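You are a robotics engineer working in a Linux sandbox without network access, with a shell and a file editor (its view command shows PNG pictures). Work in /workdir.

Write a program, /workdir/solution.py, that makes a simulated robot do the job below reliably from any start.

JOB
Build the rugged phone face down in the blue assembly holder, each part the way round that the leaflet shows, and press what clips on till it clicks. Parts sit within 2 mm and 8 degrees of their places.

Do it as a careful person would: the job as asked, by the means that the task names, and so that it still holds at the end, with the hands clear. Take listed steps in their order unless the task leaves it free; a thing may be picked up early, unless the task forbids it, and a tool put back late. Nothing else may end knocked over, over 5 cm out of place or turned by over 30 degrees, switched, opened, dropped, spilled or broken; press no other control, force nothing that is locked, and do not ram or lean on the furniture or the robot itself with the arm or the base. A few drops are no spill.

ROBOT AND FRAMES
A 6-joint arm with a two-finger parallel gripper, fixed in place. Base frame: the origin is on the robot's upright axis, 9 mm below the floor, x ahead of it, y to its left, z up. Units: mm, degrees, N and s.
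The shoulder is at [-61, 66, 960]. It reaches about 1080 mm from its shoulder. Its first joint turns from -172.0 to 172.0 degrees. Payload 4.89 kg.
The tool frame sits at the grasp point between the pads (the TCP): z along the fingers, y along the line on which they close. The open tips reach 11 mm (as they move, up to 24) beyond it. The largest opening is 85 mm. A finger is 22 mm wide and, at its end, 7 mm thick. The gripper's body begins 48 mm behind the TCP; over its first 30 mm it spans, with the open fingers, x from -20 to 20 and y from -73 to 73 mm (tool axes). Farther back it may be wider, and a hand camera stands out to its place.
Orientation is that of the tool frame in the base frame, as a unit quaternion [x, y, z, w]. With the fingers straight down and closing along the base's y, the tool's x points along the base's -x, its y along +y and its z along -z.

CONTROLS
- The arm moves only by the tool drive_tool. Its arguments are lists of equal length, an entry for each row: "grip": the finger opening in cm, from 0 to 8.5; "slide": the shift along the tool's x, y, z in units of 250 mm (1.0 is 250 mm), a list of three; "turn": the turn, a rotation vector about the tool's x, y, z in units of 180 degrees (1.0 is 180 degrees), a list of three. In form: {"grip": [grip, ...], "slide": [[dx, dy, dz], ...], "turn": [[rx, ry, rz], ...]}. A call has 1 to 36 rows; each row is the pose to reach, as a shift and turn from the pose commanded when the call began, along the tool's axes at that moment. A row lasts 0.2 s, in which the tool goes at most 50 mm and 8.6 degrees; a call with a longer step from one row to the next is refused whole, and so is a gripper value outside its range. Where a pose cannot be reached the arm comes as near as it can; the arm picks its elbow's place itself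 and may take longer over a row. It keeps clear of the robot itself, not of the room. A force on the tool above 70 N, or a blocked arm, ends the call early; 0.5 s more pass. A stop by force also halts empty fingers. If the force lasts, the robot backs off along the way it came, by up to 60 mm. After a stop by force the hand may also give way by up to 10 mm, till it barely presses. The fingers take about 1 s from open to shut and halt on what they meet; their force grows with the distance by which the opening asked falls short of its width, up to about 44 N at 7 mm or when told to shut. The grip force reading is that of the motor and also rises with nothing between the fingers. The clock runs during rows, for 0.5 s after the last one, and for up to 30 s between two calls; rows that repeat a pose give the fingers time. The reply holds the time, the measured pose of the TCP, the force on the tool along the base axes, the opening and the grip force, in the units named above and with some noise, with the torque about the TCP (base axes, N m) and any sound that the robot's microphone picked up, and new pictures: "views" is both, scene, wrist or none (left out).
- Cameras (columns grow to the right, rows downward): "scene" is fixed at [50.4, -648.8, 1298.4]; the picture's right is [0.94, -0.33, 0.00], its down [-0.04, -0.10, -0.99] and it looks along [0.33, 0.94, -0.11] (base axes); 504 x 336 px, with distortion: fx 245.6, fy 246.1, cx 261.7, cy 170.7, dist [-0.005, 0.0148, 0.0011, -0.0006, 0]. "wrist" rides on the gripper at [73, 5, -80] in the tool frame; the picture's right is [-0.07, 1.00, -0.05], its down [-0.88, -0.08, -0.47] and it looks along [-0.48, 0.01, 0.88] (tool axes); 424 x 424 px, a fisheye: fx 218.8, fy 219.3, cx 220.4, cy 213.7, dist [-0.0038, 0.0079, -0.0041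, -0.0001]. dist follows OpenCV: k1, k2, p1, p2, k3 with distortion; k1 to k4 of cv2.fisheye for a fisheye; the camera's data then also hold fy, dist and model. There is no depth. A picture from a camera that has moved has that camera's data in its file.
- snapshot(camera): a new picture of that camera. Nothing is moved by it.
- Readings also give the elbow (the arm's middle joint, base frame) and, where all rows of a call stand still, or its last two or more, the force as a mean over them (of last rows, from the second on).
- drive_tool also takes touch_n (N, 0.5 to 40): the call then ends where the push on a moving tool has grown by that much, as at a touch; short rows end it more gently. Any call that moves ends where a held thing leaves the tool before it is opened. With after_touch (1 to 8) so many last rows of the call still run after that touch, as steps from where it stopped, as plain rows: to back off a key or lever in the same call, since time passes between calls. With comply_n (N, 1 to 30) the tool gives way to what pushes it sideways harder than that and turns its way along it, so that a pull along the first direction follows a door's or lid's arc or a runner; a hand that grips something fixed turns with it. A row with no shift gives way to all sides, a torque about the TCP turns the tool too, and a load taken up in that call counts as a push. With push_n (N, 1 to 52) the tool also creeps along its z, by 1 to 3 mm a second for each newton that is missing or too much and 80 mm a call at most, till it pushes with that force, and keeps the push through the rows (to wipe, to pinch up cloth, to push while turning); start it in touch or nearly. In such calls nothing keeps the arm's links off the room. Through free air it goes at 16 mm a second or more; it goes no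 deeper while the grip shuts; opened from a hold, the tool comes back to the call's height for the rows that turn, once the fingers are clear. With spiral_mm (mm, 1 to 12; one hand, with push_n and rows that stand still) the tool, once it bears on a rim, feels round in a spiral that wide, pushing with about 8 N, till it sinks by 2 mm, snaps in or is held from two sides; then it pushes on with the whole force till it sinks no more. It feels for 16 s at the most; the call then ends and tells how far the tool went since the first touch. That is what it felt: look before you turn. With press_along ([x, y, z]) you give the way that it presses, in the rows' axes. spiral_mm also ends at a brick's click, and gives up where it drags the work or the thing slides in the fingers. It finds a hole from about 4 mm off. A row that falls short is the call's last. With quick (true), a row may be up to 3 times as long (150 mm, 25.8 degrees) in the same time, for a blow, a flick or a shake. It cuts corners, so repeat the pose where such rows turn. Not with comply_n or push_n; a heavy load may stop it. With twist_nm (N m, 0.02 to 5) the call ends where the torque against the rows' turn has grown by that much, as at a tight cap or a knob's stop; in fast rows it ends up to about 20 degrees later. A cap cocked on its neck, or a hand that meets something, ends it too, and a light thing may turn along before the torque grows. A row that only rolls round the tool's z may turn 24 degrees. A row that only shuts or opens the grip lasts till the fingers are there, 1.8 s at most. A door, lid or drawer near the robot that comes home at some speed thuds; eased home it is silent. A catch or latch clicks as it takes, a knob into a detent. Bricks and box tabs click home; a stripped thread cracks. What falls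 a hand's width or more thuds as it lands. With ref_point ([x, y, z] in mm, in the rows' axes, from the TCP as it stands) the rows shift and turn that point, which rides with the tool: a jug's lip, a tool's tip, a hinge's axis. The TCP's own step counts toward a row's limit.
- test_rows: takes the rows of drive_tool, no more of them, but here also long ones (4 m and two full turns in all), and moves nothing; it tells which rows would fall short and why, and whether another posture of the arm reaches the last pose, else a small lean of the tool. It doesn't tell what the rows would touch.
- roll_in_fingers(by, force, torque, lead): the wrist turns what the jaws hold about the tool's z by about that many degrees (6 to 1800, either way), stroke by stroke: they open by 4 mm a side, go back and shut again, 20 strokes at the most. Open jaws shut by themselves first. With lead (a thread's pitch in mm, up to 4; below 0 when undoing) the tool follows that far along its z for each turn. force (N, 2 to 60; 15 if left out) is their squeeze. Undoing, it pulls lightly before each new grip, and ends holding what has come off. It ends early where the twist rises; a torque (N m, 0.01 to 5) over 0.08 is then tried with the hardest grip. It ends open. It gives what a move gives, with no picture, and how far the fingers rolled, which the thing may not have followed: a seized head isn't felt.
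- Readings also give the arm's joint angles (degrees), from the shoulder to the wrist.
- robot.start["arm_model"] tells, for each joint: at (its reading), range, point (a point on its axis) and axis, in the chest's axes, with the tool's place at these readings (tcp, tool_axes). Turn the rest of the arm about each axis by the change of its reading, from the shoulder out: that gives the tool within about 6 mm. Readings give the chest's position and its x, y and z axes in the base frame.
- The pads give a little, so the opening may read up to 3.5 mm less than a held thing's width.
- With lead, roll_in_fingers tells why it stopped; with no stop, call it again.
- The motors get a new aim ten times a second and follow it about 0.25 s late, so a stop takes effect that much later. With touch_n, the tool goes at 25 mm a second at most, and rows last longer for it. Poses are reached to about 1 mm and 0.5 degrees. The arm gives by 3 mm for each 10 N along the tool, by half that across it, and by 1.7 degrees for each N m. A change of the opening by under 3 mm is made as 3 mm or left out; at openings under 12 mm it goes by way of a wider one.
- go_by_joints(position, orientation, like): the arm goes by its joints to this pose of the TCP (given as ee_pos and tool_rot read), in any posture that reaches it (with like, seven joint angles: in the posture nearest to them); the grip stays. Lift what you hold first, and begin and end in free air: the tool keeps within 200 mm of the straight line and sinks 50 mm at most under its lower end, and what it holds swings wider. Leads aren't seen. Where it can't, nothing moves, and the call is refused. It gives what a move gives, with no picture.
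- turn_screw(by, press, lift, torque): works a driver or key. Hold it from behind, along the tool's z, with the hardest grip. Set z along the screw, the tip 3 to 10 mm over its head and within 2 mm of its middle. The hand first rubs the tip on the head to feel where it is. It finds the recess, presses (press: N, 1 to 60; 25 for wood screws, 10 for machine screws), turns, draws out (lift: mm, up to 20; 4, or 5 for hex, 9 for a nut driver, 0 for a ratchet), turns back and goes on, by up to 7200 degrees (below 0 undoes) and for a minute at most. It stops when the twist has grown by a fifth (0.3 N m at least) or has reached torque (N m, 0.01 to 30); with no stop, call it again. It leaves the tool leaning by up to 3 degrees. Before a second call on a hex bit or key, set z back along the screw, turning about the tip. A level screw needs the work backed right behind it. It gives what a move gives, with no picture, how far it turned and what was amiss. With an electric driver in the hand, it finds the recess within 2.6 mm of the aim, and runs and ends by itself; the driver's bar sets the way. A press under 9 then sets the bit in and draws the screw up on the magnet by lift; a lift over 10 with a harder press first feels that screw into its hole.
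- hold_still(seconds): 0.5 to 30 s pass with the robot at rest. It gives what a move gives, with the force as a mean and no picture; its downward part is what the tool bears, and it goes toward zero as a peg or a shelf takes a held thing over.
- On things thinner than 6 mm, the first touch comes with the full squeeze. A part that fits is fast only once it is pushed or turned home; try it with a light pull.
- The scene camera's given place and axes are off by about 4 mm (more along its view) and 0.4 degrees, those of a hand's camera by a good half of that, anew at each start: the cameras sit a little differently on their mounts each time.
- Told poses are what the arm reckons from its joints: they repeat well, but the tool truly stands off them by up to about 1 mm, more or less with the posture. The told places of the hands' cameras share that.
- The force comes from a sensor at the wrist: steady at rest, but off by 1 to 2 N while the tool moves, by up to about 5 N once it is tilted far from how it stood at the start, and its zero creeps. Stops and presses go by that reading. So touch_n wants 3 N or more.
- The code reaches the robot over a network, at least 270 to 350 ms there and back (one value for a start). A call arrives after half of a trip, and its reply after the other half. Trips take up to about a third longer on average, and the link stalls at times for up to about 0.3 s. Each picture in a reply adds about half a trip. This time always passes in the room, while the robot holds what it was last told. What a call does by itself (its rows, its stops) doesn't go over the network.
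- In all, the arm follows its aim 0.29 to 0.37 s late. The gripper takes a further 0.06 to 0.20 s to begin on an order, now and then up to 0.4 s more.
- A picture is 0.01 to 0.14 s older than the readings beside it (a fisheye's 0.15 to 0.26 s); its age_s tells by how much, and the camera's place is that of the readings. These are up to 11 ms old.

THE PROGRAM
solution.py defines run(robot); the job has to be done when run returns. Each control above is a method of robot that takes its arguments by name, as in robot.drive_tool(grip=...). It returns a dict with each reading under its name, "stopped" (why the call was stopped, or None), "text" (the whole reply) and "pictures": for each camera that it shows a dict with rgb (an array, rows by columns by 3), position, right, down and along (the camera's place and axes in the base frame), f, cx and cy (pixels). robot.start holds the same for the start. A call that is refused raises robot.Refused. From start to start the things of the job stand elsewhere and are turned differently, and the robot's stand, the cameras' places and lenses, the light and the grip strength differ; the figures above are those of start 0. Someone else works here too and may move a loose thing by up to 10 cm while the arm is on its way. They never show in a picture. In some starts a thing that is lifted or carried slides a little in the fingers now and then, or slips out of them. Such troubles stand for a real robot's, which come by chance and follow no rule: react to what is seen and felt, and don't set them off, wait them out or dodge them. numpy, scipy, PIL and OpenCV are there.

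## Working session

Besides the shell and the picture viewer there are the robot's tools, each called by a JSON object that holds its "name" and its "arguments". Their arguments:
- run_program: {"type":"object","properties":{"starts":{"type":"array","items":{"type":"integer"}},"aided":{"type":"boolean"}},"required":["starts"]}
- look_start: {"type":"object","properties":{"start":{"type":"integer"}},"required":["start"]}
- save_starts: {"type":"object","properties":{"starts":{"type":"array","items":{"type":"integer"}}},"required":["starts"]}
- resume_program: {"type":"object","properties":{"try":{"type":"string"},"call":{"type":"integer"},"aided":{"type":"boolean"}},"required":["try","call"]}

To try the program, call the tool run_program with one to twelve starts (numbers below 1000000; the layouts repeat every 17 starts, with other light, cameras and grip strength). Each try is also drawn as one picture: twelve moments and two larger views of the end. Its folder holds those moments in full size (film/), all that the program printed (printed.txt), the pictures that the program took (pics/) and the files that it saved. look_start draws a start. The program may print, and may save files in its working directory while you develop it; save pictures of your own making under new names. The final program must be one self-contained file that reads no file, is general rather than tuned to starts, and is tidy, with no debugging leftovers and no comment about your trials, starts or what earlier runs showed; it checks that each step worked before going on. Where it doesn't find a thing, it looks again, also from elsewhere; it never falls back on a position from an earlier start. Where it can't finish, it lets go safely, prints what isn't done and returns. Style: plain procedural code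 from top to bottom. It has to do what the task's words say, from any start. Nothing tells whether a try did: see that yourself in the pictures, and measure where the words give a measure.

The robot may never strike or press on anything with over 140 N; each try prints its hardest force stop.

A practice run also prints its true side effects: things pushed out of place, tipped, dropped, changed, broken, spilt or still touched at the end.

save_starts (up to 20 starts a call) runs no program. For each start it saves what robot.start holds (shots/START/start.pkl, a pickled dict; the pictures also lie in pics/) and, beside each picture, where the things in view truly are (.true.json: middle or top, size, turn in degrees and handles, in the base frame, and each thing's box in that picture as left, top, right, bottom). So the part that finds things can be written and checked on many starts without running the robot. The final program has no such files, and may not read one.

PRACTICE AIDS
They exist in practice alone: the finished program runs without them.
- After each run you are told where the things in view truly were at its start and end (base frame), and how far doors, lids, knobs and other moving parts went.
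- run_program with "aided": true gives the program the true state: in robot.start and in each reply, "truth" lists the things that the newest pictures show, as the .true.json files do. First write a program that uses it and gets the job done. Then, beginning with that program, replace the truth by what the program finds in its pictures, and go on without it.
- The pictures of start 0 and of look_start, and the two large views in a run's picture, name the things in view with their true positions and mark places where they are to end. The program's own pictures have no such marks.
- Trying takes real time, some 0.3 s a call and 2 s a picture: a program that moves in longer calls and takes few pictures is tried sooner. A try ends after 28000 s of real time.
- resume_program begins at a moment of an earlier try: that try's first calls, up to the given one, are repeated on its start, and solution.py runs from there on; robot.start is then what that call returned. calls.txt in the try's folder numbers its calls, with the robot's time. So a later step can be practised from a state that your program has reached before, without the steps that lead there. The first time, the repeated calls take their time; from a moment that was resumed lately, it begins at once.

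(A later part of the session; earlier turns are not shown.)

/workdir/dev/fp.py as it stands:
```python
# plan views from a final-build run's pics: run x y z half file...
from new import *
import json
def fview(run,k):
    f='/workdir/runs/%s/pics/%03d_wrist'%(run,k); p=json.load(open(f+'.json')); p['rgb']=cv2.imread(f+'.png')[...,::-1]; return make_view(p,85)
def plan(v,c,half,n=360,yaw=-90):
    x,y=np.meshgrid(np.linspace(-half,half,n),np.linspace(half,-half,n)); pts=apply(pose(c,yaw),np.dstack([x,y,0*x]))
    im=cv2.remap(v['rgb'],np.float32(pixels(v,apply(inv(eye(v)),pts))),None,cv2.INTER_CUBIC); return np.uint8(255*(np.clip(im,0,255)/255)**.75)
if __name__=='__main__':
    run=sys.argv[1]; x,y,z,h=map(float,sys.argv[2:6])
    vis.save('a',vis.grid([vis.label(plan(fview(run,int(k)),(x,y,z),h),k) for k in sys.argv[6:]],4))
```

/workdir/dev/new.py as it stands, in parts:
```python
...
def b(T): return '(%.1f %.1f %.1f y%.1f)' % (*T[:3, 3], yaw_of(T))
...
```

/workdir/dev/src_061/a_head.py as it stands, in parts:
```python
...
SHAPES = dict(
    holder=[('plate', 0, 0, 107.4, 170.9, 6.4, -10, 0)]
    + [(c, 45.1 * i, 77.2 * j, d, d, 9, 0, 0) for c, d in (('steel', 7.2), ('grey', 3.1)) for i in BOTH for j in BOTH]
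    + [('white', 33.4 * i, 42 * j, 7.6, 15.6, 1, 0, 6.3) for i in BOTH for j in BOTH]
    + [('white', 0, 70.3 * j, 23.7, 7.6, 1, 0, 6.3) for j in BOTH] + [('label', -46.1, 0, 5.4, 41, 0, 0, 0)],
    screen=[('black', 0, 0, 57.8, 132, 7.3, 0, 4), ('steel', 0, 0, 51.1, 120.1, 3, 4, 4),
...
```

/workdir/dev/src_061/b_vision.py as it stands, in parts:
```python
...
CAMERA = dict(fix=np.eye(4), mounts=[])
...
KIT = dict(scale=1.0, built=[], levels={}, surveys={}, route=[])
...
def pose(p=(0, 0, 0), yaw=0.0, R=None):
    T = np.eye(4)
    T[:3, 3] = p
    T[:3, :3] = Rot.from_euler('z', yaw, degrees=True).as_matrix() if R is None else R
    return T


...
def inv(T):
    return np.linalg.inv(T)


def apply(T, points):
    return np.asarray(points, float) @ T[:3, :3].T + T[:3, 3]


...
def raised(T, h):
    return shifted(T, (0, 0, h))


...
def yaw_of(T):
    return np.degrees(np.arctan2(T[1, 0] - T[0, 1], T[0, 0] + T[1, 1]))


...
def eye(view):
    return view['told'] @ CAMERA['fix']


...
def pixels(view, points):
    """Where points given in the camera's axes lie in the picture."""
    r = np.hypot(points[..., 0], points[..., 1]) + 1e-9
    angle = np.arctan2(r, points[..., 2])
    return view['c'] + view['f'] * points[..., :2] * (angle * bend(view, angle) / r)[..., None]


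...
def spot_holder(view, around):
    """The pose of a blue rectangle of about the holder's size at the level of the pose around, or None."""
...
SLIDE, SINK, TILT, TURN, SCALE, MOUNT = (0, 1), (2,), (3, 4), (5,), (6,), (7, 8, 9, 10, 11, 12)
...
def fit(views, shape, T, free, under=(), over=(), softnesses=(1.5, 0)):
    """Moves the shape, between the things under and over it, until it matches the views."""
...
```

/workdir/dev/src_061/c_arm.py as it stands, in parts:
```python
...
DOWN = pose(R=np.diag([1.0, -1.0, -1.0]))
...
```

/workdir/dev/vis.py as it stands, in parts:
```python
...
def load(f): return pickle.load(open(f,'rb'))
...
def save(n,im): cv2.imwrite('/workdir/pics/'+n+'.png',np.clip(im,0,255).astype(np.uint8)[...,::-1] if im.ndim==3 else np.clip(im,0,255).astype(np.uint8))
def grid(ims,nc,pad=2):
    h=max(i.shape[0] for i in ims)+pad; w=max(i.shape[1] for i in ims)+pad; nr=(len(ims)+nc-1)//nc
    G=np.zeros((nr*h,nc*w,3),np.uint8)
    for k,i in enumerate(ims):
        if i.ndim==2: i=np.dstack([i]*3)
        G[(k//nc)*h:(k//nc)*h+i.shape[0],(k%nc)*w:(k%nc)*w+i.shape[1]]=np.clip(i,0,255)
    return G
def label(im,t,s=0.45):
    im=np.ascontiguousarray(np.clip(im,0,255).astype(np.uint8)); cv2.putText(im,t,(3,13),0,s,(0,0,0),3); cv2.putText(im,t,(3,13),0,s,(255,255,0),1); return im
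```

```bash
cd /workdir && sed -n 980,1390p solution.py
```

```text
    return ranked[0][1], None

# ---------------------------------------------------------------- finding a part that has gone astray


def stations_round(name, P):
    x, y = (P - KIT['holder'])[:2, 3]
    return [(min(x + dx, 85), y + dy, 190 if large(name) else 140)
            for dx, dy in ((0, 0), (-50, 0), (0, 55), (50, 0), (0, -35))]


def changes(references):
    """Takes the reference views again; gives the small things that are new in them, as (strength, middle)."""
    pairs = list(zip(references, survey([view['station'] for view in references])))
    middle = pose(np.mean([eye(view)[:3, 3] for view in references], 0))
    layers, places = [], []
    for z in KIT['holder'][2, 3] + np.arange(-8, 26, 3):
        level, change, count = at_height(middle, z), 0, 0
        for pair in pairs:
            (old, seen, points), (new, seen_now, _) = [plan_view(view, level, 280, 1, 0.8) for view in pair]
            near = np.linalg.norm((points - eye(pair[0])[:3, 3])[..., :2], axis=-1) < 130
            seen = cv2.erode(seen * seen_now * near, np.ones((5, 5)))
            difference = np.sqrt(new) - np.sqrt(old * new[seen > 0].mean() / old[seen > 0].mean())
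            change, count = change + seen * np.clip(abs(difference).max(-1) - 0.3, 0, 1), count + seen
        layers.append(blur(change / np.maximum(count, 2), 3))
        places.append(points)
    best = np.max(layers, 0)
    peaks = np.argwhere((best == cv2.dilate(best, np.ones((21, 21)))) & (best > max(0.12, best.max() / 2)))
    found = [(best[i, j], pose(places[np.argmax([layer[i, j] for layer in layers])][i, j])) for i, j in peaks]
    return sorted(found, key=first, reverse=True)[:3]


def markings(name, P, views):
    """How much of a part's misfit goes when its markings are drawn on it: next to none if it lies on its top."""
    body, marks = (SHAPES[name][:1], P), (SHAPES[name][1:], P)
    return 1 - np.median([(1 - compare(view, [body, marks], 1, 0)[2]) / (1 - compare(view, [marks, body], 0, 0)[2])
                          for view in views])


def certainty(face, views, P, quality):
    """How sure a fit is: by its quality, for which any colours will do, and by the likeness in the part's own."""
    return (quality + max(0, np.median([spot(view, face, [P], 2.5)[0][0] for view in views]))) / 2


def size_up(face, middle, radius, views):
    """How sure it is that a part lies on this face near the place, at whatever height and slant, and its pose."""
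    shape, under = SHAPES[face], sum(phone(), [])
    guess = pose(middle[:3, 3] - (0, 0, height(face) / 2))
    turned = [] if large(face) else [guess @ pose(yaw=yaw) for yaw in range(0, 360 // SYMMETRY.get(face, 1), 45)]
    rough = []
    for view in (views[0], views[-1]):
        for start in [spot(view, face, [guess], radius)[0][1], *turned]:
            P, quality = fit([view], shape, start, SLIDE + turn_of(face), under, softnesses=(2, 1))
            rough.append((certainty(face, [view], P, quality) - (apart(P, middle) > 1.5 * radius), P))
    P, _ = fit(views, shape, max(rough, key=first)[1], SLIDE + SINK, under, softnesses=(3, 1.5))
    P, quality = fit_either_way(views, face, P, SLIDE + SINK, under)
    aslant = fit_either_way(views, face, P, SLIDE + SINK + TILT, under)
    if large(face) or aslant[1] > quality + 0.04:
        P, quality = aslant
    if face + ' on its top' in SHAPES:
        quality += np.clip(0.4 * (markings(face, P, views) - 0.2), -0.1, 0.1)
    aloft = P[2, 3] - standing(P[None, :3, 3])[0]
    possible = (-7 if large(face) else -3) < aloft < 35 and P[2, 2] > 0.55 and apart(P, middle) < 1.5 * radius
    return possible * certainty(face, views, P, quality), P


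def whereabouts(name, last, trust):
    """Where a part that has gone astray may have its middle, as a place, a radius and what speaks for it."""
    yield from ((raised(last, height(name) / 2), radius, trust) for radius in ((18,) if large(name) else (10, 22)))
    if not large(name):
        for views in (KIT['route'], KIT['surveys'][MODULE_BOARD], KIT['outset']):
            yield from ((P, 4 + extent(name) / 2, np.clip(strength - 0.5, 0, 0.35)) for strength, P in changes(views))
    for stations in (stations_round(name, ARM.get('released', last)) if large(name) else MODULE_BOARD, WHOLE_BENCH):
        views = survey(stations)
        faces = FACES[name] if large(name) else [name]
        ranked = sorted((entry for face in faces for entry in candidates(face, views)), key=first)
        yield from ((P, 18 if large(name) else 10, 0) for merit, P, _ in ranked[:-4:-1] if merit > 0.3)


def track_down(name, last, trust):
    """Searches until it is sure of the part, or else takes the best: the face it lies on, its pose and views of it."""
    best = (0.45, None)
    for middle, radius, bonus in whereabouts(name, last, trust):
        views = [dict(view, edges=(edge_directions(blur(view['rgb'], 0.8)) ** 2).sum(-1))
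                 for view in survey(stations_round(name, middle))]
        for face in FACES[name]:
            sure, P = size_up(face, middle, radius, views)
            best = max(best, (sure + bonus, (face, P, views)), key=first)
        if best[0] > 0.68:
            break
    return best[1]

# ---------------------------------------------------------------- moving a part


def holding(grasp):
    return abs(ARM['gap'] - grasp.width) < min(4, 1 + 0.12 * grasp.width)


def let_go(grasp):
    ARM['released'] = ARM['at']
    go(grip=max(grasp.width + 4, ARM['gap'] + 4, 12.3), rest=3)
    go(raised(ARM['aim'], 15), stride=5)


def pick(name, P, grasp):
    """Takes hold of the part. Gives its pose in the tool's axes, or None."""
    G = fingers_at(*grasp)
    if apart(ARM['aim'], P @ G) > 10:
        travel(at_height(P @ G, max(KIT['holder'][2, 3] + 55, (P @ G)[2, 3] + 15)), grip=grasp.width + 7, rest=3)
    free, unloaded = go(raised(P @ G, 10), grip=grasp.width + 7, rest=2, touch_n=4), ARM['push']
    if free and go(P @ G, stride=2, touch_n=4):
        settle(P @ G, (0.8, 0.8, 0.25), unloaded)
    off = (inv(P) @ ARM['at'] - G)[:3, 3]
    off -= G[:3, 1] * (G[:3, 1] @ off)  # the fingers centre the part between them
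    if grasp.point[2] + off[2] < max(sized(SHAPES[name][0][7]) - 1.2, 1.5):
        go(grip=grasp.width - 6, rest=3)
        if holding(grasp) and go(raised(ARM['aim'], 12), stride=6) and holding(grasp):
            return inv(shifted(G, off))
        go(grip=max(grasp.width + 7, 12.3), rest=3)
    go(raised(ARM['aim'], 30), stride=8)
    return None


def carry(step, grasp, T):
    clearance = max(19, (seat(step) - KIT['holder'])[2, 3] + (25 if step.name == 'link' else 13))
    return travel(T, clearance, stride=20, rest=2) and holding(grasp)


def on_spare(name):
    """The pose of a part on the spare pedestal; the hollow shell comes down over it."""
    return raised(KIT['spare'], sized(-7) if name == 'shell' else 0)


def put_aside(step, face, grasp, held):
    """Lays the part on the spare pedestal, turned so that the arm can take it well from there. Gives its pose."""
    def cost(P):
        T, plan = P @ inv(held), plan_grasp(step, P)
        return (not reachable(T, raised(T, 30)), not (plan and can_seat(step, plan[1])),
                abs((yaw_of(inv(KIT['spare']) @ P) + 90) % 180 - 90) + abs(posture(T)[1] - posture(ARM['aim'])[1]) / 6)

    ways = [on_spare(face) @ pose(yaw=yaw) for yaw in range(-18, 19, 6)] if face in LARGE else [tipping_place()]
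    P = min((U @ pose(yaw=yaw) for U in ways for yaw in (0, 180 * (face != 'link upside down'))), key=cost)
    if carry(step, grasp, raised(P @ inv(held), 10)):
        go(raised(P @ inv(held), -2), stride=1, touch_n=3)
    let_go(grasp)
    return P


def tipping_place():
    """The spare pedestal, with its y the way in which the arm can point with its fingers nearly level."""
    return pose(KIT['spare'][:3, 3], np.degrees(np.arctan2(KIT['holder'][1, 3], KIT['holder'][0, 3])) - 5)


def tip_over(face, P):
    """Rolls a part a quarter turn along its y: takes it with the fingers nearly level, sets it down upright."""
    width, length = sized(*SHAPES[face][0][3:5])
    grasp = Grasp((0, 7.5 - length / 2, 0), 90, width, 62)
    T = tipping_place() @ fingers_at((0, 7, 0), 90, width, -np.clip(2.7 * (length - 5.5), 0, 22))
    if pick(face, P, grasp) is not None and go(raised(ARM['aim'], 12), raised(T, 22), raised(T, 12)):
        go(T, stride=1, touch_n=3)
        let_go(grasp)
    go(raised(T, 30))
    return tipping_place()


def lay_over(face, P):
    """Stands the link on its white end, leaning past upright, and lays it on over as its plug pivots in the fingers."""
    x, y, width = sized(*SHAPES[face][0][1:4])
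    grasp, pivot, place = Grasp((x, y + 5, 0), 90, width, 62), pose((x, y, 4)), pose(KIT['spare'][:3, 3], 90)
    held = pick(face, P, grasp)
    if held is not None:
        arc = [place @ twist([0, -30, 2, -2.05 - a, 0, 0]) @ pose(sized(0, -34, -2))
               @ pivot @ twist([0, 0, 0, 2 * a, 0, 0]) @ inv(held @ pivot) for a in np.linspace(0, 0.97, 20)]
        go(raised(ARM['aim'], 70), raised(arc[0], 25))
        go(*arc, stride=4)
        let_go(grasp)
    return place


def drag_clear(face, P, views, tried):
    """Drags a part under the shut fingers, in the untried way that gives it the most room. Gives where to."""
    top = apply(P, (0, 0, sized(SHAPES[face][-1][7])))
    P, reach = pose(P[:3, 3], yaw_of(P)), int(min(SMALL, extent(face))) + 8
    disc = [(x, y) for x in range(-reach, reach + 1) for y in range(-reach, reach + 1) if np.hypot(x, y) < reach]

    def drawbacks(way):
        again = sum(np.exp(-apart(P @ pose(way), Q) ** 2 / (way @ way)) for Q in tried)
        return clutter(views, face, raised(P, -4 * large(face)), disc + sized(*SHAPES[face][0][1:3]) + way[:2]) + again

    way = min(((22 if large(face) else 14) * pose(yaw=yaw)[:3, 0] for yaw in range(0, 360, 20)), key=drawbacks)
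    # The fingers reach out ahead, clear of what stands behind the part.
    ahead = P[:3, :3] @ way / np.linalg.norm(way)
    T = min((fingers_at(top + 8 * ahead, np.degrees(np.arctan2(ahead[1], ahead[0])) + side, 0) for side in (0, 180)),
            key=lambda T: abs(posture(T)[1]))
    travel(raised(T, 30), grip=0, rest=5)
    touch(T, 15, 3)
    go(ARM['aim'], shifted(ARM['aim'], P[:3, :3] @ way), stride=2, push_n=3)
    go(raised(ARM['aim'], 30), stride=8)
    return P @ pose(0.7 * way)


def rub(radius):
    """Slides what is under the fingers round a small circle, pressing lightly, so that it finds its recess."""
    A = ARM['aim']
    circle = [shifted(A, (radius * np.cos(a), radius * np.sin(a), 0)) for a in np.arange(18) * np.pi / 8]
    drive([A] * 2 + circle + [A] * 3, push_n=4)


def place(step, grasp, held):
    """Brings the part over its seat, aims by a last look, and sets it in. Tells whether it got there."""
    name, fills_holder = step.name, step.width > 52
    hover = 8.5 if fills_holder or name == 'link' else 6.5
    if not carry(step, grasp, raised(seat(step) @ inv(held), 13 if step.on == 'shell' else hover)):
        let_go(grasp)
        return False
    view = look()
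    U = hand(view) @ held
    if fills_holder:
        U, _ = fit([view], SHAPES[name], U, SLIDE + TURN, sum(phone(), []))
    for base in ('holder',) + (() if fills_holder else ('frame',) if step.on == 'logic' else (step.on,)):
        realign(view, base, [(SHAPES[name], U)])
    S = seat(step)
    T = pose(S[:3, 3], yaw_of(S) - yaw_of(U)) @ shifted(hand(view), -U[:3, 3])
    ARM['clicked'] = False
    settle(raised(T, hover - 1), (0.18, 0.18, 1), ARM['push'])
    if name in DROPS:
        go(raised(ARM['aim'], DROPS[name] - (ARM['at'] - T)[2, 3]), stride=0.8)
    else:
        go(raised(ARM['aim'], -hover - 4), stride=0.8, touch_n=3)
        for radius in (0.8, 1.4):
            if holding(grasp) and not step.clips and step.edge > 4 and (ARM['at'] - T)[2, 3] > 1.2:
                rub(radius)
        if name == 'link':  # it springs away if it is let go under load
            go(raised(ARM['aim'], 1.2))
        else:
            go(rest=5, push_n=1.5)
    let_go(grasp)
    return True

# ---------------------------------------------------------------- pressing and checking


def tops(step, side):
    """Poses of the shut fingers on the seated part."""
    points = [sized(*point) for point in step.feel] or [(*sized(*step.hold), height(step.name))]
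    leans = [PRESS_LEANS.get(step.name, 0) * np.cos(np.radians(side - step.side)), 0]
    return [seat(step) @ fingers_at(point, side, 0, lean) for point, lean in zip(points, leans)]


def lies_flat(T):
    """Feels whether the part lies down in its recess, and helps it in if it rides on the rim."""
    go(raised(T, 10), grip=0, rest=4)
    proud = touch(T)
    for radius in (1.2, 2.2):
        if 0.9 < proud < 3:
            rub(radius)
            proud = (ARM['at'] - T)[2, 3]
    go(raised(ARM['aim'], 12), stride=6)
    return -1.5 < proud < 0.9


def clicks_home(T):
    """Presses the part, harder by degrees, until it clicks; but not while it stands too high to be on its clips."""
    go(raised(T, 12), grip=0, rest=4)
    proud = touch(T, 6)
    for radius in (0, 1.2, 2.2):
        if radius and -1.5 < proud < 4:
            rub(radius)
            proud = (ARM['at'] - T)[2, 3]
        for force in (8, 13, 19, 26, 34, 43, 52):
            if ARM['clicked'] or not -1.5 < proud < 1.9 + radius / 4 or not bear_down(force):
                break
        bear_down(3)
        proud = (ARM['at'] - T)[2, 3]
        if ARM['clicked']:
            break
    go(raised(ARM['aim'], 15), stride=5)
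    return ARM['clicked'] or -1.5 < proud < 0.2


def lies_straight(step, side):
    """The link may swing aside as it drops in. Looks where it lies, and slides it home under the shut fingers."""
    shape, middle = SHAPES[step.name], fingers_at(sized(1.55, -10, 5.2), side, 0)
    for attempt in range(7):
        view = look_at_seat(step)
        rough = spot(view, step.name, [seat(step)], 15)[0][1]
        if rough[:3, 1] @ seat(step)[:3, 1] < 0:  # its ends are easily mistaken for each other
            rough = rough @ pose(sized(3.1, 0, 0), 180)
        P, quality = max((fit([view], shape, rough @ pose((0, along, 0)), SLIDE + TURN, sum(phone(), []))
                          for along in range(-6, 7, 2)), key=second)
        for base in ('frame', step.on):
            realign(view, base, [(shape, P)])
        plug, tail = (apart(P @ end, seat(step) @ end) for end in (pose(sized(*block[1:3], 0)) for block in shape[:2]))
        if quality < 0.58 or max(plug, tail) > 25:
            break
        if max(plug, 0.7 * tail) < 0.9 + 0.1 * attempt:
            return True
        go(raised(P @ middle, 14), grip=0, rest=5)
        touch(P @ middle, 8)
        go(ARM['aim'], seat(step) @ inv(P) @ ARM['aim'], stride=1, rest=3, push_n=3)
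        go(raised(ARM['aim'], 12), stride=6)
    return False


def seated(step, side):
    if step.name == 'link' and not lies_straight(step, side):
        return False
    top, *others = tops(step, side)
    return (clicks_home if step.clips else lies_flat)(top) and all(map(lies_flat, others))

# ---------------------------------------------------------------- the job


def retrieve(step, last):
    """Brings a stray part onto the spare pedestal, right way up. Gives its pose and the grasp, or None."""
    tried, drags = [], []
    for attempt in range(24):
        sighting = track_down(step.name, last, 0.2 * (attempt > 0))
        if sighting is None:
            break
        face, last, views = sighting
        KIT.setdefault('spare', pose(last[:3, 3], yaw_of(last)))
        spare = on_spare(step.name)
        if apart(last, spare) < 16 and abs(last - spare)[2, 3] < (3 if large(face) else 5):
            P = at_height(pose(last[:3, 3], yaw_of(last)), spare[2, 3])
            askew, P = min(((abs(yaw_of(inv(tipping_place()) @ U)), U) for U in turns(face, P)), key=first)
            plan = inspect(step, P) if face == step.name else None
            if plan:
                return plan
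            if face != step.name and askew < 20:
                last = lay_over(face, last) if large(face) else tip_over(face, P)
                continue
        drawbacks, P, grasp = plan_rescue(face, last, views, tried)
        if grasp is None:
            break
        light = step.name == 'link' or not large(face)
        if drawbacks > 0.06 + 0.08 * len(drags) and (light or len(tried) > 4 + 3 * len(drags)):
            last = drag_clear(face, P, views, drags)
            drags.append(last)
            continue
        held = pick(face, P, grasp)
        tried.append(P @ fingers_at(*grasp))
        if held is not None:
            last = put_aside(step, face, grasp, held)
    return None


def install(step, P, grasp):
    """Builds in the part that lies in the pose P. If it is lost or misses its seat, retrieves it and starts over."""
    if grasp:
        if step.name in ('screen', 'frame'):
            KIT['spare'] = P
        blank_out(KIT['route'] + KIT['outset'] + KIT['surveys'][board_of(step.name)], step.name, P)
    plan = grasp and (P, grasp)
    for _ in range(6):
        plan = plan or retrieve(step, P)
        if plan is None:
            break
        (P, grasp), plan = plan, None
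        held = pick(step.name, P, grasp)
        if held is not None and not can_seat(step, grasp):
            P = put_aside(step, step.name, grasp, held)
            plan = inspect(step, P)
        elif held is not None and place(step, grasp, held):
            if seated(step, grasp.side):
                return True
            P = seat(step)
    return False


def record(step):
    KIT[step.name] = seat(step)
    KIT['built'].append(step)


def build():
    if not find_holder():
        return
    # The lens guard gives the level and the turn of the module board; a touch might tip a smaller part over.
    KIT['layout'], _ = find(next(step for step in STEPS if step.name == 'guard'))
    KIT['outset'] = KIT['surveys'][MODULE_BOARD]
    for step in STEPS:
        if step.name == 'shell':
            loose = [other for other in KIT['built'] if not other.clips and not other.feel and not large(other.name)]
            if not all(seated(other, other.side) or install(other, seat(other), None) for other in loose):
                return
        if step.on == 'logic':  # this board has play in its bay, and fingers that hold a part will hide it
            view = look_at_seat(step._replace(at=(0, 0, 0)))
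            realign(view, 'frame')
            realign(view, 'logic')
        if not install(step, *find(step)):
            return
        record(step)


def run(robot):
    begin(robot)
    try:
        build()
    except robot.Refused as refusal:
        print('The robot refused a move:', refusal)
    if ARM['gap'] > ARM['grip'] + 3:
        go(raised(ARM['aim'], -80), stride=2, touch_n=3)
        go(grip=ARM['gap'] + 6, rest=3)
    go(raised(ARM['aim'], 80), stride=20)
    left = [step.name for step in STEPS if step not in KIT['built']]
    print('Not built in: ' + ', '.join(left) if left else 'The phone is built.')
```

```bash
cd /workdir && cat dev/t59.py; cat dev/new.py; for r in runs/062_*; do echo $r $(wc -l < $r/calls.txt) $(ls $r/pics | wc -l) "$(cat $r/printed.txt | head -3)"; done; ls runs/062_start285; head -20 runs/062_start285/calls.txt
```

```text
from new import *
ims=[]
for d in sorted(glob.glob('/workdir/runs/'+sys.argv[1])):
    run=os.path.basename(d); n=pics(run,'lies_straight')[-1]; v=pic(run,n)
    H=raised(KIT['holder'],11); x,y=np.meshgrid(np.arange(-36,36,.3),np.arange(72,-72,-.3)); pts=apply(H,np.dstack([x,y,0*x])*KIT['scale'])
    uv=np.float32(pixels(v,apply(inv(eye(v)),pts))); im=cv2.remap(v['rgb'],uv,None,cv2.INTER_CUBIC)
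    ims.append(vis.label(np.uint8(255*(np.clip(im,0,255)/255)**.75),run[9:]))
vis.save('a',vis.grid(ims,6))
import sys, glob, time, os
os.environ['OMP_NUM_THREADS']=os.environ['OPENBLAS_NUM_THREADS']='1'
for _f in ('a_head','b_vision','c_arm','d_job'): exec(compile(open('/workdir/src/%s.py'%_f).read(),'/workdir/src/%s.py'%_f,'exec'))
import vis
np.set_printoptions(precision=2, suppress=True, linewidth=200)
def pic(run,n):
    p=vis.load('/workdir/runs/%s/p%04d.pkl'%(run,n)); CAMERA.update(p['CAMERA']); KIT.clear(); KIT.update(p['KIT'],built=STEPS[:p['KIT']['built']]); ARM['chest']=np.array([0,0,960.])
    v=make_view(p,p['gap']); v['truth']=p['truth']; v['where']=p['where']; return v
def pics(run,where=''): return [int(l.split()[0]) for l in open('/workdir/runs/%s/log.txt'%run) if l.endswith('PIC\n') and where in l]
def b(T): return '(%.1f %.1f %.1f y%.1f)' % (*T[:3, 3], yaw_of(T))
def overlay(v,things,centre,c=110,size=660,gamma=.7):
    uv0=np.round(pixels(v,apply(inv(eye(v)),centre)))-c//2; k=size/c
    im=cv2.warpAffine(v['rgb'],np.float32([[k,0,-(uv0[0]-.5)*k-.5],[0,k,-(uv0[1]-.5)*k-.5]]),(size,size),flags=cv2.INTER_CUBIC); im=np.uint8(255*(np.clip(im,0,255)/255)**gamma)
    for shape,T in things:
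        for bl in shape:
            uv=pixels(v,apply(inv(eye(v))@T,KIT['scale']*lifted(outline(*bl[1:6],*bl[8:]),max(bl[6:8]))))
            cv2.polylines(im,[np.int32(((uv-uv0+.5)*k-.5)*16)],True,(0,255,0),1,cv2.LINE_AA,4)
    return im[::-1,::-1].copy()
NAMES = dict(screen='screen', frame='mid frame', ear='ear sp', selfie='selfie', motor='coin', port='port board', ringer='ringer', logic='logic', large='large cam', wide='wide cam', reader='reader', shield='shield', battery='phone battery', link='link', shell='back shell', guard='guard', bumper='bumper')
def true(v,name): return [pose(np.array(t['centre'])-(0,0,height(name)/2),t['yaw']) for t in v['truth'] or [] if NAMES[name] in t['name']]
runs/062_start278 726 312 The phone is built.
runs/062_start279 744 316 The phone is built.
runs/062_start280 725 316 The phone is built.
runs/062_start281 747 320 The phone is built.
runs/062_start282 735 316 The phone is built.
runs/062_start283 730 320 The phone is built.
runs/062_start284 753 316 The phone is built.
runs/062_start285 900 456 The phone is built.
runs/062_start286 795 346 The phone is built.
runs/062_start287 725 316 The phone is built.
runs/062_start289 802 340 The phone is built.
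runs/062_start290 905 418 The phone is built.
calls.txt
film
film.png
pics
printed.txt
solution.py
1 3.4 s drive_tool
2 3.7 s snapshot
3 6.0 s drive_tool
4 6.3 s snapshot
5 8.2 s drive_tool
6 8.6 s snapshot
7 10.5 s drive_tool
8 10.8 s snapshot
9 13.4 s drive_tool
10 13.7 s snapshot
11 15.6 s drive_tool
12 15.9 s snapshot
13 19.4 s drive_tool
14 19.7 s snapshot
15 21.8 s drive_tool
16 22.1 s snapshot
17 24.2 s drive_tool
18 24.5 s snapshot
19 26.7 s drive_tool
20 27.0 s snapshot
```

```bash
cd /workdir/dev && cat > v62.py <<'EOF'
from fp import *
import pickle
from multiprocessing import Pool
def index(run):
    r='/workdir/runs/'+run
    calls=[int(l.split()[0]) for l in open(r+'/calls.txt') if 'snapshot' in l]
    files=sorted(glob.glob(r+'/pics/*_wrist.json'),key=lambda f:int(os.path.basename(f).split('_')[0]))
    files=files[len(files)-len(calls):]
    return [(c,int(os.path.basename(f).split('_')[0]),np.array(json.load(open(f))['position'])) for c,f in zip(calls,files)]
def holder(run):
    ix=index(run); KIT['scale']=1.0; CAMERA['fix']=np.eye(4)
    views=[fview(run,k) for _,k,_ in ix[:13]]
    T=pose(views[0]['told'][:3,3],90)@DOWN; M=inv(T)@views[0]['told']; M[:3,3]=(73,5,-80); CAMERA['mount']=M
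    H=spot_holder(views[2],pose(views[2]['told'][:3,3]-(0,0,230)))
    H,q=fit(views[1:4],SHAPES['holder'],H,SLIDE+SINK+TURN+SCALE,softnesses=(4,2))
    H,q=fit(views[4:],SHAPES['holder'],H,SLIDE+SINK+TURN+SCALE+MOUNT,softnesses=(3,1.5))
    H=min(H,H@pose(yaw=180),key=lambda T:-T[0,1])
    return run,(H,KIT['scale'],CAMERA['fix'].copy(),M,q,ix)
if __name__=='__main__':
    runs=[os.path.basename(d) for d in sorted(glob.glob('/workdir/runs/062_*'))]
    with Pool(4) as p: out=dict(p.map(holder,runs))
    pickle.dump(out,open('h62.pk','wb'))
    for r,(H,s,f,M,q,ix) in out.items(): print(r,b(H),round(s,3),round(q,2),len(ix))
    r=runs[0]; H=out[r][0]
    print('; '.join('%d[%d] %d %d %d'%(c,k,*(p-H[:3,3])) for c,k,p in out[r][5]))
EOF
nproc; time python v62.py
```

```text
2
062_start278 (635.5 360.3 753.6 y-87.1) 0.943 0.88 154
062_start279 (667.8 460.5 755.3 y-87.2) 0.969 0.91 156
062_start280 (766.4 211.3 744.7 y-94.9) 0.993 0.85 156
062_start281 (770.9 327.7 746.9 y-96.3) 0.933 0.89 158
062_start282 (787.8 158.3 749.4 y-96.6) 0.984 0.92 156
062_start283 (696.3 380.8 739.9 y-90.8) 0.945 0.91 158
062_start284 (720.4 331.0 746.4 y-84.5) 0.984 0.89 156
062_start285 (759.5 394.7 748.4 y-84.0) 0.944 0.9 226
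062_start286 (601.2 381.5 750.0 y-84.6) 0.927 0.9 171
062_start287 (686.1 346.9 756.7 y-85.6) 0.94 0.88 156
062_start289 (674.1 379.2 758.4 y-86.2) 1.0 0.89 168
062_start290 (731.5 449.3 746.9 y-84.9) 0.981 0.89 207
2[2] -30 -18 337; 4[5] -17 -37 227; 6[7] -16 22 228; 8[9] -17 82 227; 10[12] 3 4 134; 12[14] 0 65 134; 14[17] -66 2 134; 16[20] 4 6 163; 18[22] 0 -28 133; 20[24] -9 60 133; 22[27] -4 -48 139; 24[30] -7 -4 134; 26[32] -4 -64 134; 32[40] -104 -127 166; 34[42] -105 -203 167; 36[44] -104 -278 167; 38[47] -24 -128 167; 40[49] -24 -203 167; 42[52] -24 -278 167; 44[54] 55 -128 166; 46[57] 55 -203 167; 48[59] 55 -278 167; 50[62] 5 52 161; 52[64] -22 -33 161; 54[66] -50 -117 161; 56[69] -78 -202 162; 58[72] -91 -233 143; 64[79] -90 -278 124; 66[82] -34 151 211; 68[84] -35 216 211; 70[86] -34 282 211; 72[89] -34 341 211; 74[92] -179 292 137; 80[99] -224 288 118; 86[107] -74 1 110; 99[123] -172 208 138; 101[125] -217 206 119; 111[137] -74 2 115; 131[160] 5 51 162; 133[162] 10 -60 162; 135[165] 16 -171 161; 137[167] 22 -284 162; 139[169] 12 -258 144; 141[171] 0 -216 124; 150[181] 50 -69 121; 162[195] 4 51 161; 164[197] -6 -6 161; 166[199] -16 -65 162; 168[201] -27 -124 162; 170[203] -37 -150 144; 172[205] -39 -195 124; 181[215] 50 -51 120; 194[230] 5 52 161; 196[232] -39 -5 161; 198[234] -84 -64 162; 200[236] -130 -122 162; 202[238] -159 -119 144; 204[240] -204 -119 124; 210[247] 55 58 121; 230[269] 5 51 162; 232[271] -21 -6 161; 234[273] -49 -65 161; 236[275] -75 -123 162; 238[277] -88 -154 141; 240[279] -90 -199 122; 251[291] -50 -66 119; 272[314] 6 51 162; 274[316] -6 -59 162; 276[318] -17 -169 162; 278[320] -29 -280 162; 280[322] -28 -253 144; 282[324] -28 -210 125; 289[331] -44 58 121; 300[343] 11 304 138; 302[345] 53 324 118; 308[352] -45 3 115; 323[368] 28 6 146;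 325[370] 5 51 161; 327[372] 10 -7 161; 329[374] 17 -65 162; 331[376] 23 -124 162; 333[378] -16 -127 143; 335[380] -59 -127 124; 341[387] -42 18 123; 355[401] 27 7 145; 357[403] 5 51 161; 359[406] 11 -24 161; 361[408] 17 -100 161; 363[410] 22 -178 162; 365[412] 15 -154 144; 367[414] 3 -111 124; 373[420] 37 70 123; 386[434] 26 6 145; 388[436] 5 52 161; 390[438] -6 -25 161; 392[440] -17 -103 161; 394[442] -28 -181 161; 396[444] -66 -169 144; 398[446] -110 -168 124; 405[454] -60 16 122; 423[472] 27 6 145; 425[475] 4 52 161; 427[477] 10 -43 161; 429[479] 15 -138 162; 431[481] 21 -232 162; 433[483] -24 -243 144; 435[485] -65 -257 124; 441[491] -53 -13 123; 457[508] -44 222 141; 459[510] -88 216 123; 465[516] -88 0 119; 482[534] 26 6 145; 484[536] -8 140 143; 486[538] -54 136 124; 492[544] -57 1 124; 508[561] -14 5 147; 537[591] -166 128 141; 539[593] -211 124 121; 545[599] -74 1 122; 562[617] 5 51 161; 564[619] -22 -32 161; 566[621] -51 -116 161; 568[623] -78 -202 161; 570[625] -91 -233 143; 572[627] -90 -278 124; 578[633] 34 -66 135; 597[653] 5 51 161; 599[655] -38 -40 161; 601[657] -81 -133 162; 603[659] -125 -225 161; 605[661] -159 -221 144; 607[663] -205 -222 124; 613[670] -128 18 137; 626[683] 5 52 161; 628[685] -6 -40 161; 630[687] -17 -133 161; 632[689] -28 -226 161; 634[691] -64 -222 144; 636[693] -109 -222 123; 642[699] -126 -19 135; 655[713] 5 52 160; 657[715] -40 -58 162; 659[717] -86 -168 162; 661[719] -131 -279 161; 663[721] -160 -275 144; 665[723] -205 -275 125; 671[729] -17 23 136; 690[749] 5 52 160; 692[751] -39 -24 162; 694[753] -83 -101 161; 696[755] -128 -178 162; 698[757] -158 -174 144; 700[759] -204 -173 124; 707[766] -14 -14 136
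real	0m29.712s
user	0m49.511s
sys	0m6.179s
```

```bash
cd /workdir/dev && cat > v63.py <<'EOF'
from fp import *
import pickle
out=pickle.load(open('h62.pk','rb')); ims=[]
for run,(H,s,f,M,q,ix) in out.items():
    KIT['scale']=s; CAMERA['fix']=f; CAMERA['mount']=M
    H=pose(H[:3,3],yaw_of(H))
    c=[(c,k,p-H[:3,3]) for c,k,p in ix if c>450 and -32<(p-H[:3,3])[0]<0 and abs((p-H[:3,3])[1])<15 and 142<(p-H[:3,3])[2]<155]
    print(run,[(a,k,np.round(d)) for a,k,d in c])
    v=fview(run,c[-1][1])
    x,y=np.meshgrid(np.arange(-36,36,.3),np.arange(72,-72,-.3)); pts=apply(raised(H@pose(yaw=180),11),np.dstack([x,y,0*x])*s)
    uv=np.float32(pixels(v,apply(inv(eye(v)),pts))); im=cv2.remap(v['rgb'],uv,None,cv2.INTER_CUBIC)
    ims.append(vis.label(np.uint8(255*(np.clip(im,0,255)/255)**.75),run[9:]))
vis.save('a',vis.grid(ims,6))
EOF
python v63.py; grep -n "def save" -A4 vis.py
```

```text
062_start278 [(508, 561, array([-14.,   6., 148.]))]
062_start279 [(519, 571, array([-15.,  -4., 147.]))]
062_start280 [(505, 560, array([-17.,   9., 145.]))]
062_start281 [(535, 588, array([-16.,   8., 150.]))]
062_start282 [(515, 570, array([-18.,   3., 148.]))]
062_start283 [(501, 553, array([-22.,  -1., 150.]))]
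062_start284 [(518, 571, array([-19.,   6., 149.]))]
062_start285 [(684, 737, array([-17.,   0., 150.]))]
062_start286 [(557, 611, array([-16.,  -6., 145.]))]
062_start287 [(509, 562, array([-24.,  -0., 149.]))]
062_start289 [(567, 622, array([-14.,  -1., 145.]))]
062_start290 [(684, 746, array([-16.,   5., 148.]))]
26:def save(n,im): cv2.imwrite('/workdir/pics/'+n+'.png',np.clip(im,0,255).astype(np.uint8)[...,::-1] if im.ndim==3 else np.clip(im,0,255).astype(np.uint8))
27-def grid(ims,nc,pad=2):
28-    h=max(i.shape[0] for i in ims)+pad; w=max(i.shape[1] for i in ims)+pad; nr=(len(ims)+nc-1)//nc
29-    G=np.zeros((nr*h,nc*w,3),np.uint8)
30-    for k,i in enumerate(ims):
```

View /workdir/pics/a.png

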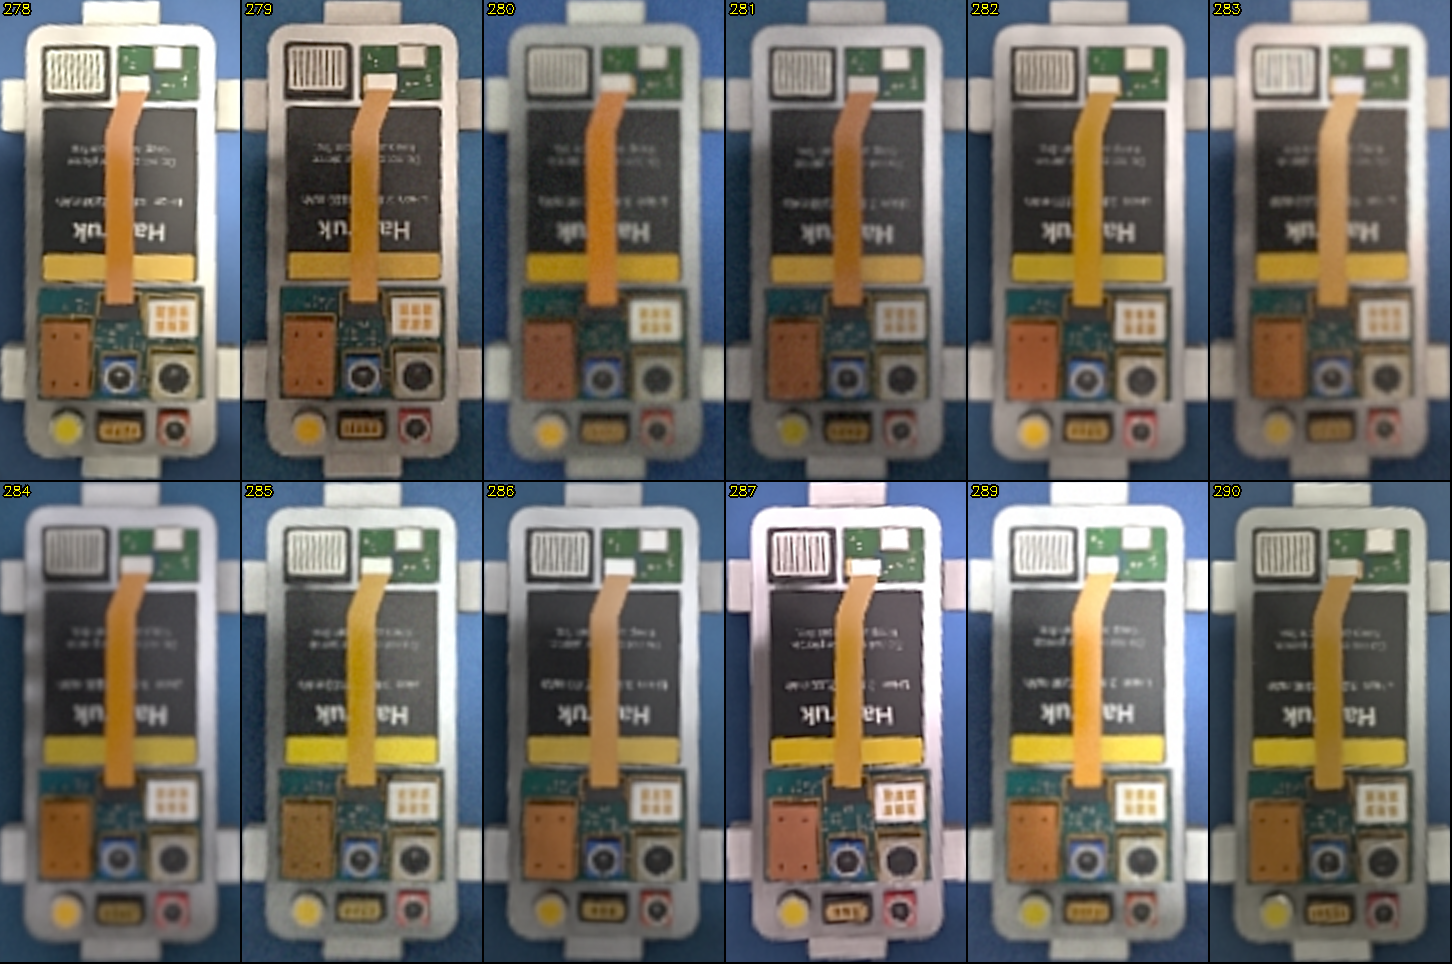

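```bash
cd /workdir/dev && cat > v64.py <<'EOF'
from fp import *
import pickle
out=pickle.load(open('h62.pk','rb'))
for run,(H,s,f,M,q,ix) in out.items():
    P=np.array([p for _,_,p in ix])-H[:3,3]
    hits=[i for i in range(len(P)-4) if abs(P[i+2]-P[i]-(0,55,0)).max()<6 and abs(P[i+4]-P[i]-(0,-35,0)).max()<6]
    print(run,[(ix[i][0],ix[i][1],np.round(P[i])) for i in hits])
for run in sys.argv[1:]:
    H,s,f,M,q,ix=out['062_start'+run]
    print(run,'; '.join('%d[%d] %d %d %d'%(c,k,*(p-H[:3,3])) for c,k,p in ix[32:] if not 158<(p-H[:3,3])[2]<165))
EOF
python v64.py 285 286 289 290
```

```text
062_start278 []
062_start279 []
062_start280 []
062_start281 []
062_start282 []
062_start283 []
062_start284 []
062_start285 [(109, 133, array([-127.,  205.,  195.])), (119, 144, array([-73., 119., 195.])), (129, 155, array([-102.,  167.,  194.])), (139, 166, array([  8.,   7., 195.])), (149, 177, array([-12.,   6., 195.])), (187, 218, array([-101.,  166.,  195.])), (197, 229, array([  2.,   2., 194.])), (207, 240, array([-167.,  284.,  194.])), (223, 257, array([-103.,  169.,  194.])), (242, 277, array([-128.,  205.,  195.]))]
062_start286 [(441, 490, array([  34., -230.,  141.])), (451, 501, array([  33., -230.,  141.])), (472, 523, array([-82., 195., 141.]))]
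062_start287 []
062_start289 [(514, 567, array([-102.,  255.,  189.]))]
062_start290 [(333, 381, array([  90., -281.,  143.])), (350, 399, array([  91., -281.,  143.])), (367, 417, array([  91., -281.,  142.])), (382, 433, array([  91., -273.,  142.])), (392, 443, array([  90., -273.,  143.])), (411, 463, array([-94., 205., 143.])), (431, 484, array([-95., 205., 142.])), (451, 505, array([-94., 204., 142.])), (472, 527, array([-95., 205., 142.]))]
285 74[91] -185 270 140; 80[98] -228 256 121; 86[106] -77 -6 112; 97[119] -159 192 141; 99[121] -201 178 122; 109[133] -127 205 194; 111[135] -176 204 194; 113[137] -127 259 194; 115[139] -77 205 194; 117[141] -127 170 194; 119[144] -72 119 194; 121[146] -122 118 194; 123[148] -72 174 193; 125[150] -23 119 194; 127[152] -71 84 194; 129[155] -102 166 194; 131[157] -151 166 194; 133[159] -101 221 194; 135[161] -51 166 194; 137[163] -101 132 194; 139[166] 7 6 194; 141[168] -42 6 194; 143[170] 7 61 194; 145[172] 58 6 194; 147[174] 8 -28 194; 149[177] -12 5 194; 151[179] -63 6 194; 153[181] -13 60 194; 155[183] 37 5 194; 157[185] -13 -29 194; 159[188] -98 -196 213; 161[190] -98 -96 214; 163[192] -97 3 214; 165[194] -96 103 214; 167[196] -96 203 215; 169[198] -96 302 215; 171[200] -129 367 214; 173[202] 10 -197 214; 175[205] 11 -97 215; 177[207] 11 3 215; 179[209] 12 103 214; 181[211] 12 203 214; 183[213] -32 266 214; 185[215] -74 321 215; 187[218] -100 165 194; 189[220] -150 165 194; 191[222] -100 219 194; 193[224] -50 164 194; 195[226] -100 130 194; 197[229] 1 2 194; 199[231] -49 2 194; 201[233] 1 58 194; 203[235] 51 1 194; 205[237] 1 -32 194; 207[240] -167 284 194; 209[242] -217 284 194; 211[244] -167 338 194; 213[246] -118 283 194; 215[248] -168 248 194; 223[257] -103 169 194; 225[259] -153 168 194; 227[261] -103 223 194; 229[263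] -53 168 194; 231[265] -102 132 194; 242[277] -127 204 194; 244[279] -178 205 194; 246[281] -128 259 194; 248[283] -78 205 194; 250[286] -127 170 194; 252[288] -160 195 140; 254[290] -201 180 122; 261[298] -75 -6 117; 287[325] 11 -177 147; 289[327] 3 -133 128; 295[334] 58 -67 123; 319[359] 2 -185 146; 321[361] -5 -89 128; 327[367] 56 -50 123; 348[389] -4 -251 146; 350[392] -49 -251 128; 356[398] 46 61 123; 376[419] -50 -133 144; 378[421] -60 -89 126; 389[432] -42 -70 121; 413[457] 19 -265 147; 415[459] 4 -224 128; 421[466] -53 57 124; 436[481] -34 313 165; 439[484] 0 317 146; 449[495] -159 192 140; 451[497] -201 177 121; 457[503] -45 -4 117; 474[521] 26 3 148; 484[531] 15 -144 146; 486[533] -27 -131 128; 493[540] -44 12 124; 512[560] 26 4 148; 514[562] 0 53 165; 522[570] 54 -172 146; 524[572] 49 -126 127; 531[580] 31 75 125; 548[597] 25 4 148; 552[601] 27 -57 165; 558[607] 42 -274 146; 560[609] -1 -265 128; 567[617] -62 10 125; 584[634] 25 4 148; 588[638] 23 -44 165; 594[644] 25 -250 146; 596[646] -19 -257 128; 604[655] -53 -20 125; 619[670] -90 212 130; 621[672] -92 215 110; 631[682] -159 193 144; 633[685] -202 179 125; 640[692] -89 -7 121; 655[707] 26 4 148; 657[709] -35 149 134; 659[711] -35 149 116; 669[721] -131 201 145; 671[723] -172 186 127; 677[730] -58 -5 126; 684[737] -16 0 149; 713[767] -132 116 143; 715[769] -175 101 124; 721[775] -75 -6 123; 738[792] 1 53 165; 740[794] -9 -42 165; 746[801] -36 -205 146; 748[803] -43 -162 127; 754[809] 43 -66 138; 769[824] 1 52 165; 773[828] -49 -159 165; 777[832] -107 -268 146; 779[834] -152 -267 128; 785[840] -130 7 139; 809[865] -116 -220 146; 811[867] -160 -220 127; 817[873] -126 -29 139; 842[899] -96 -309 145; 844[901] -141 -310 127; 850[907] -19 17 139; 864[921] 1 53 165; 872[929] -116 -177 146; 874[931] -160 -177 127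; 882[939] -16 -19 139
286 74[90] -110 267 136; 80[97] -154 264 116; 87[106] -75 -12 109; 99[121] -109 186 137; 101[123] -153 185 118; 108[131] -75 -11 114; 132[159] 14 -130 143; 134[162] -27 -114 123; 140[168] 63 -67 119; 161[192] -7 -169 142; 163[194] 1 -213 123; 169[201] 62 -51 119; 194[228] -142 -143 142; 196[230] -186 -144 124; 202[237] 42 61 119; 225[262] -49 -112 140; 227[264] -30 -71 121; 233[271] -35 -69 117; 261[301] -16 -247 143; 263[303] -19 -202 123; 271[311] -57 58 119; 288[329] 1 270 136; 290[332] -26 266 117; 296[338] -46 -9 113; 313[356] 25 -2 144; 323[366] 0 -272 142; 325[368] -42 -259 124; 334[378] -44 6 120; 350[395] 26 -2 143; 360[405] 44 -214 143; 362[407] 44 -259 124; 368[414] 25 75 120; 382[429] 25 -1 143; 392[439] -50 -178 142; 394[441] -90 -157 123; 400[447] -60 4 120; 416[464] 25 -2 143; 426[475] -5 -235 142; 428[477] -48 -237 123; 441[490] 33 -230 141; 443[492] -15 -230 140; 445[494] 33 -175 140; 447[496] 79 -231 140; 449[498] 33 -265 140; 451[501] 33 -230 140; 453[503] -16 -229 140; 455[505] 33 -175 140; 457[507] 79 -230 140; 459[509] 34 -265 140; 472[523] -81 194 140; 474[525] -132 194 140; 476[527] -81 249 140; 478[529] -32 193 140; 480[531] -81 159 140; 482[533] -53 153 142; 484[535] -33 113 123; 491[543] -53 -24 121; 504[556] 18 184 139; 506[558] -26 185 121; 516[568] -89 -13 118; 534[587] 25 -2 143; 536[589] 47 106 141; 538[591] 1 105 122; 546[599] -59 -11 123; 557[611] -16 -5 145; 586[641] -109 105 139; 588[643] -153 104 119; 594[649] -74 -11 121; 623[679] -62 -240 142; 625[681] -63 -285 123; 634[690] 47 -66 133; 663[720] -150 -235 142; 665[722] -196 -237 124; 673[731] -129 0 134; 698[756] -149 -283 143; 700[758] -193 -283 125; 706[764] -126 -36 133; 729[788] -144 -190 142; 731[790] -189 -189 124; 738[797] -20 10 135; 764[824] -42 -243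 142; 766[826] -86 -241 123; 778[838] -16 -26 135
289 74[92] -130 340 135; 80[99] -175 339 115; 86[107] -72 -6 106; 99[123] -130 253 136; 101[125] -173 253 115; 110[136] -72 -5 110; 136[165] 18 -196 142; 138[168] 13 -241 121; 147[178] 61 -66 118; 166[199] 24 -245 141; 168[201] 22 -290 121; 177[211] 61 -48 118; 199[235] -4 -123 141; 201[237] -49 -123 121; 211[248] 50 55 118; 232[271] -34 -98 139; 234[273] -48 -55 120; 242[282] -44 -66 116; 268[309] 15 -243 143; 270[311] 17 -198 122; 276[318] -55 54 119; 291[334] 34 347 154; 293[336] 77 362 137; 305[349] -128 252 134; 307[351] -173 252 115; 315[360] -41 -4 112; 332[377] 30 0 142; 342[388] 38 -122 141; 344[390] -5 -120 122; 353[399] -38 12 120; 371[418] 31 0 143; 381[429] 72 -195 142; 383[431] 72 -240 121; 391[439] 33 70 120; 408[457] 31 0 143; 418[468] 44 -257 141; 420[470] 4 -236 121; 427[477] -56 10 120; 447[498] 31 1 143; 457[508] 30 -226 141; 459[510] -14 -224 122; 465[517] -49 -20 120; 482[534] -40 250 137; 484[536] -37 253 119; 495[548] 34 257 189; 497[550] -15 256 189; 499[552] 27 305 188; 501[554] 75 252 189; 503[556] 35 221 189; 514[567] -101 255 188; 516[570] -151 255 189; 518[572] -102 310 188; 520[574] -52 255 189; 522[576] -102 220 188; 524[578] -128 253 139; 526[580] -173 252 120; 533[587] -87 -7 116; 550[605] 31 0 143; 552[607] 24 167 141; 554[609] -4 167 121; 560[615] -55 -5 122; 567[622] -14 -1 144; 596[652] -128 166 137; 598[654] -173 166 118; 608[665] -73 -6 120; 636[694] -28 -226 141; 638[696] -27 -270 121; 644[702] 44 -63 133; 673[732] -109 -269 142; 675[734] -153 -269 122; 684[743] -131 9 134; 706[766] -105 -172 141; 708[768] -152 -174 122; 716[776] -127 -29 134; 743[804] -102 -221 141; 745[806] -146 -223 122; 752[813] -12 17 135; 781[842] -103 -127 141; 783[844] -147 -127 122; 789[851] -9 -22 135
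290 74[94] -195 274 133; 80[101] -196 275 113; 87[110] -80 -1 105; 100[126] -131 200 138; 102[128] -174 193 119; 109[136] -74 0 114; 133[164] 39 -215 145; 135[167] 47 -259 126; 142[174] 55 -68 121; 166[201] 27 -161 144; 168[204] 38 -205 126; 175[211] 52 -50 122; 198[236] 24 -235 144; 200[238] -21 -235 126; 206[245] 55 59 121; 226[267] -16 -174 143; 228[269] -9 -218 124; 235[276] -49 -68 119; 258[301] 59 -264 145; 260[303] 50 -220 126; 266[309] -49 56 122; 277[321] 12 267 168; 279[323] 19 308 149; 290[335] -68 202 137; 292[337] -25 212 118; 298[344] -45 0 115; 314[361] 28 8 146; 324[371] 71 -277 146; 326[373] 36 -320 125; 333[381] 89 -280 142; 335[383] 61 -280 143; 337[385] 89 -225 141; 339[387] 89 -279 141; 341[389] 90 -315 142; 350[399] 90 -280 142; 352[401] 61 -280 142; 354[403] 90 -226 142; 356[405] 90 -281 142; 358[407] 90 -316 142; 367[417] 90 -281 142; 369[419] 61 -281 141; 371[421] 90 -226 141; 373[423] 90 -280 142; 375[425] 90 -316 141; 382[433] 90 -273 142; 384[435] 56 -273 142; 386[437] 90 -217 142; 388[439] 90 -272 142; 390[441] 91 -307 142; 392[443] 89 -273 142; 394[445] 56 -272 142; 396[447] 89 -218 142; 398[449] 90 -273 142; 400[451] 90 -308 142; 411[463] -93 204 142; 413[465] -143 204 142; 415[467] -93 259 142; 417[469] -43 204 142; 419[471] -94 169 142; 431[484] -94 205 142; 433[486] -144 205 141; 435[488] -94 259 141; 437[490] -44 205 141; 439[492] -94 170 141; 451[505] -93 204 142; 453[507] -144 204 141; 455[509] -94 258 141; 457[511] -43 204 142; 459[513] -94 169 142; 472[527] -95 205 142; 474[529] -143 205 142; 476[531] -94 259 142; 478[533] -44 204 142; 480[535] -94 169 141; 482[537] -133 216 143; 484[539] -173 170 125; 490[546] -41 16 124; 505[561] 29 8 146; 515[571] 83 -206 145; 517[573] 72 -248 125; 525[582] 38 74 123; 540[597] 28 8 146; 550[608]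 76 -159 145; 552[610] 76 -203 125; 562[620] -58 14 123; 576[634] 28 7 146; 586[645] 58 -229 144; 588[647] 13 -224 125; 598[657] -51 -15 124; 616[676] 74 233 142; 626[686] -130 201 142; 628[688] -173 191 123; 635[695] -88 -2 119; 650[711] 28 7 146; 652[713] -15 141 119; 654[715] -14 138 102; 665[726] -130 199 143; 667[728] -143 196 124; 673[734] -57 0 125; 684[746] -16 4 147; 712[774] -112 117 141; 714[776] -157 108 122; 720[783] -74 0 122; 750[813] -4 -190 144; 752[815] -9 -146 125; 758[822] 40 -65 136; 785[849] -85 -200 145; 787[851] -130 -200 126; 794[858] -132 13 137; 819[884] -70 -302 145; 821[886] -115 -303 126; 827[892] -127 -25 137; 849[915] -72 -252 145; 851[917] -116 -252 126; 860[926] -16 23 138; 884[950] -90 -154 145; 886[952] -128 -177 126; 892[958] -14 -15 137
```

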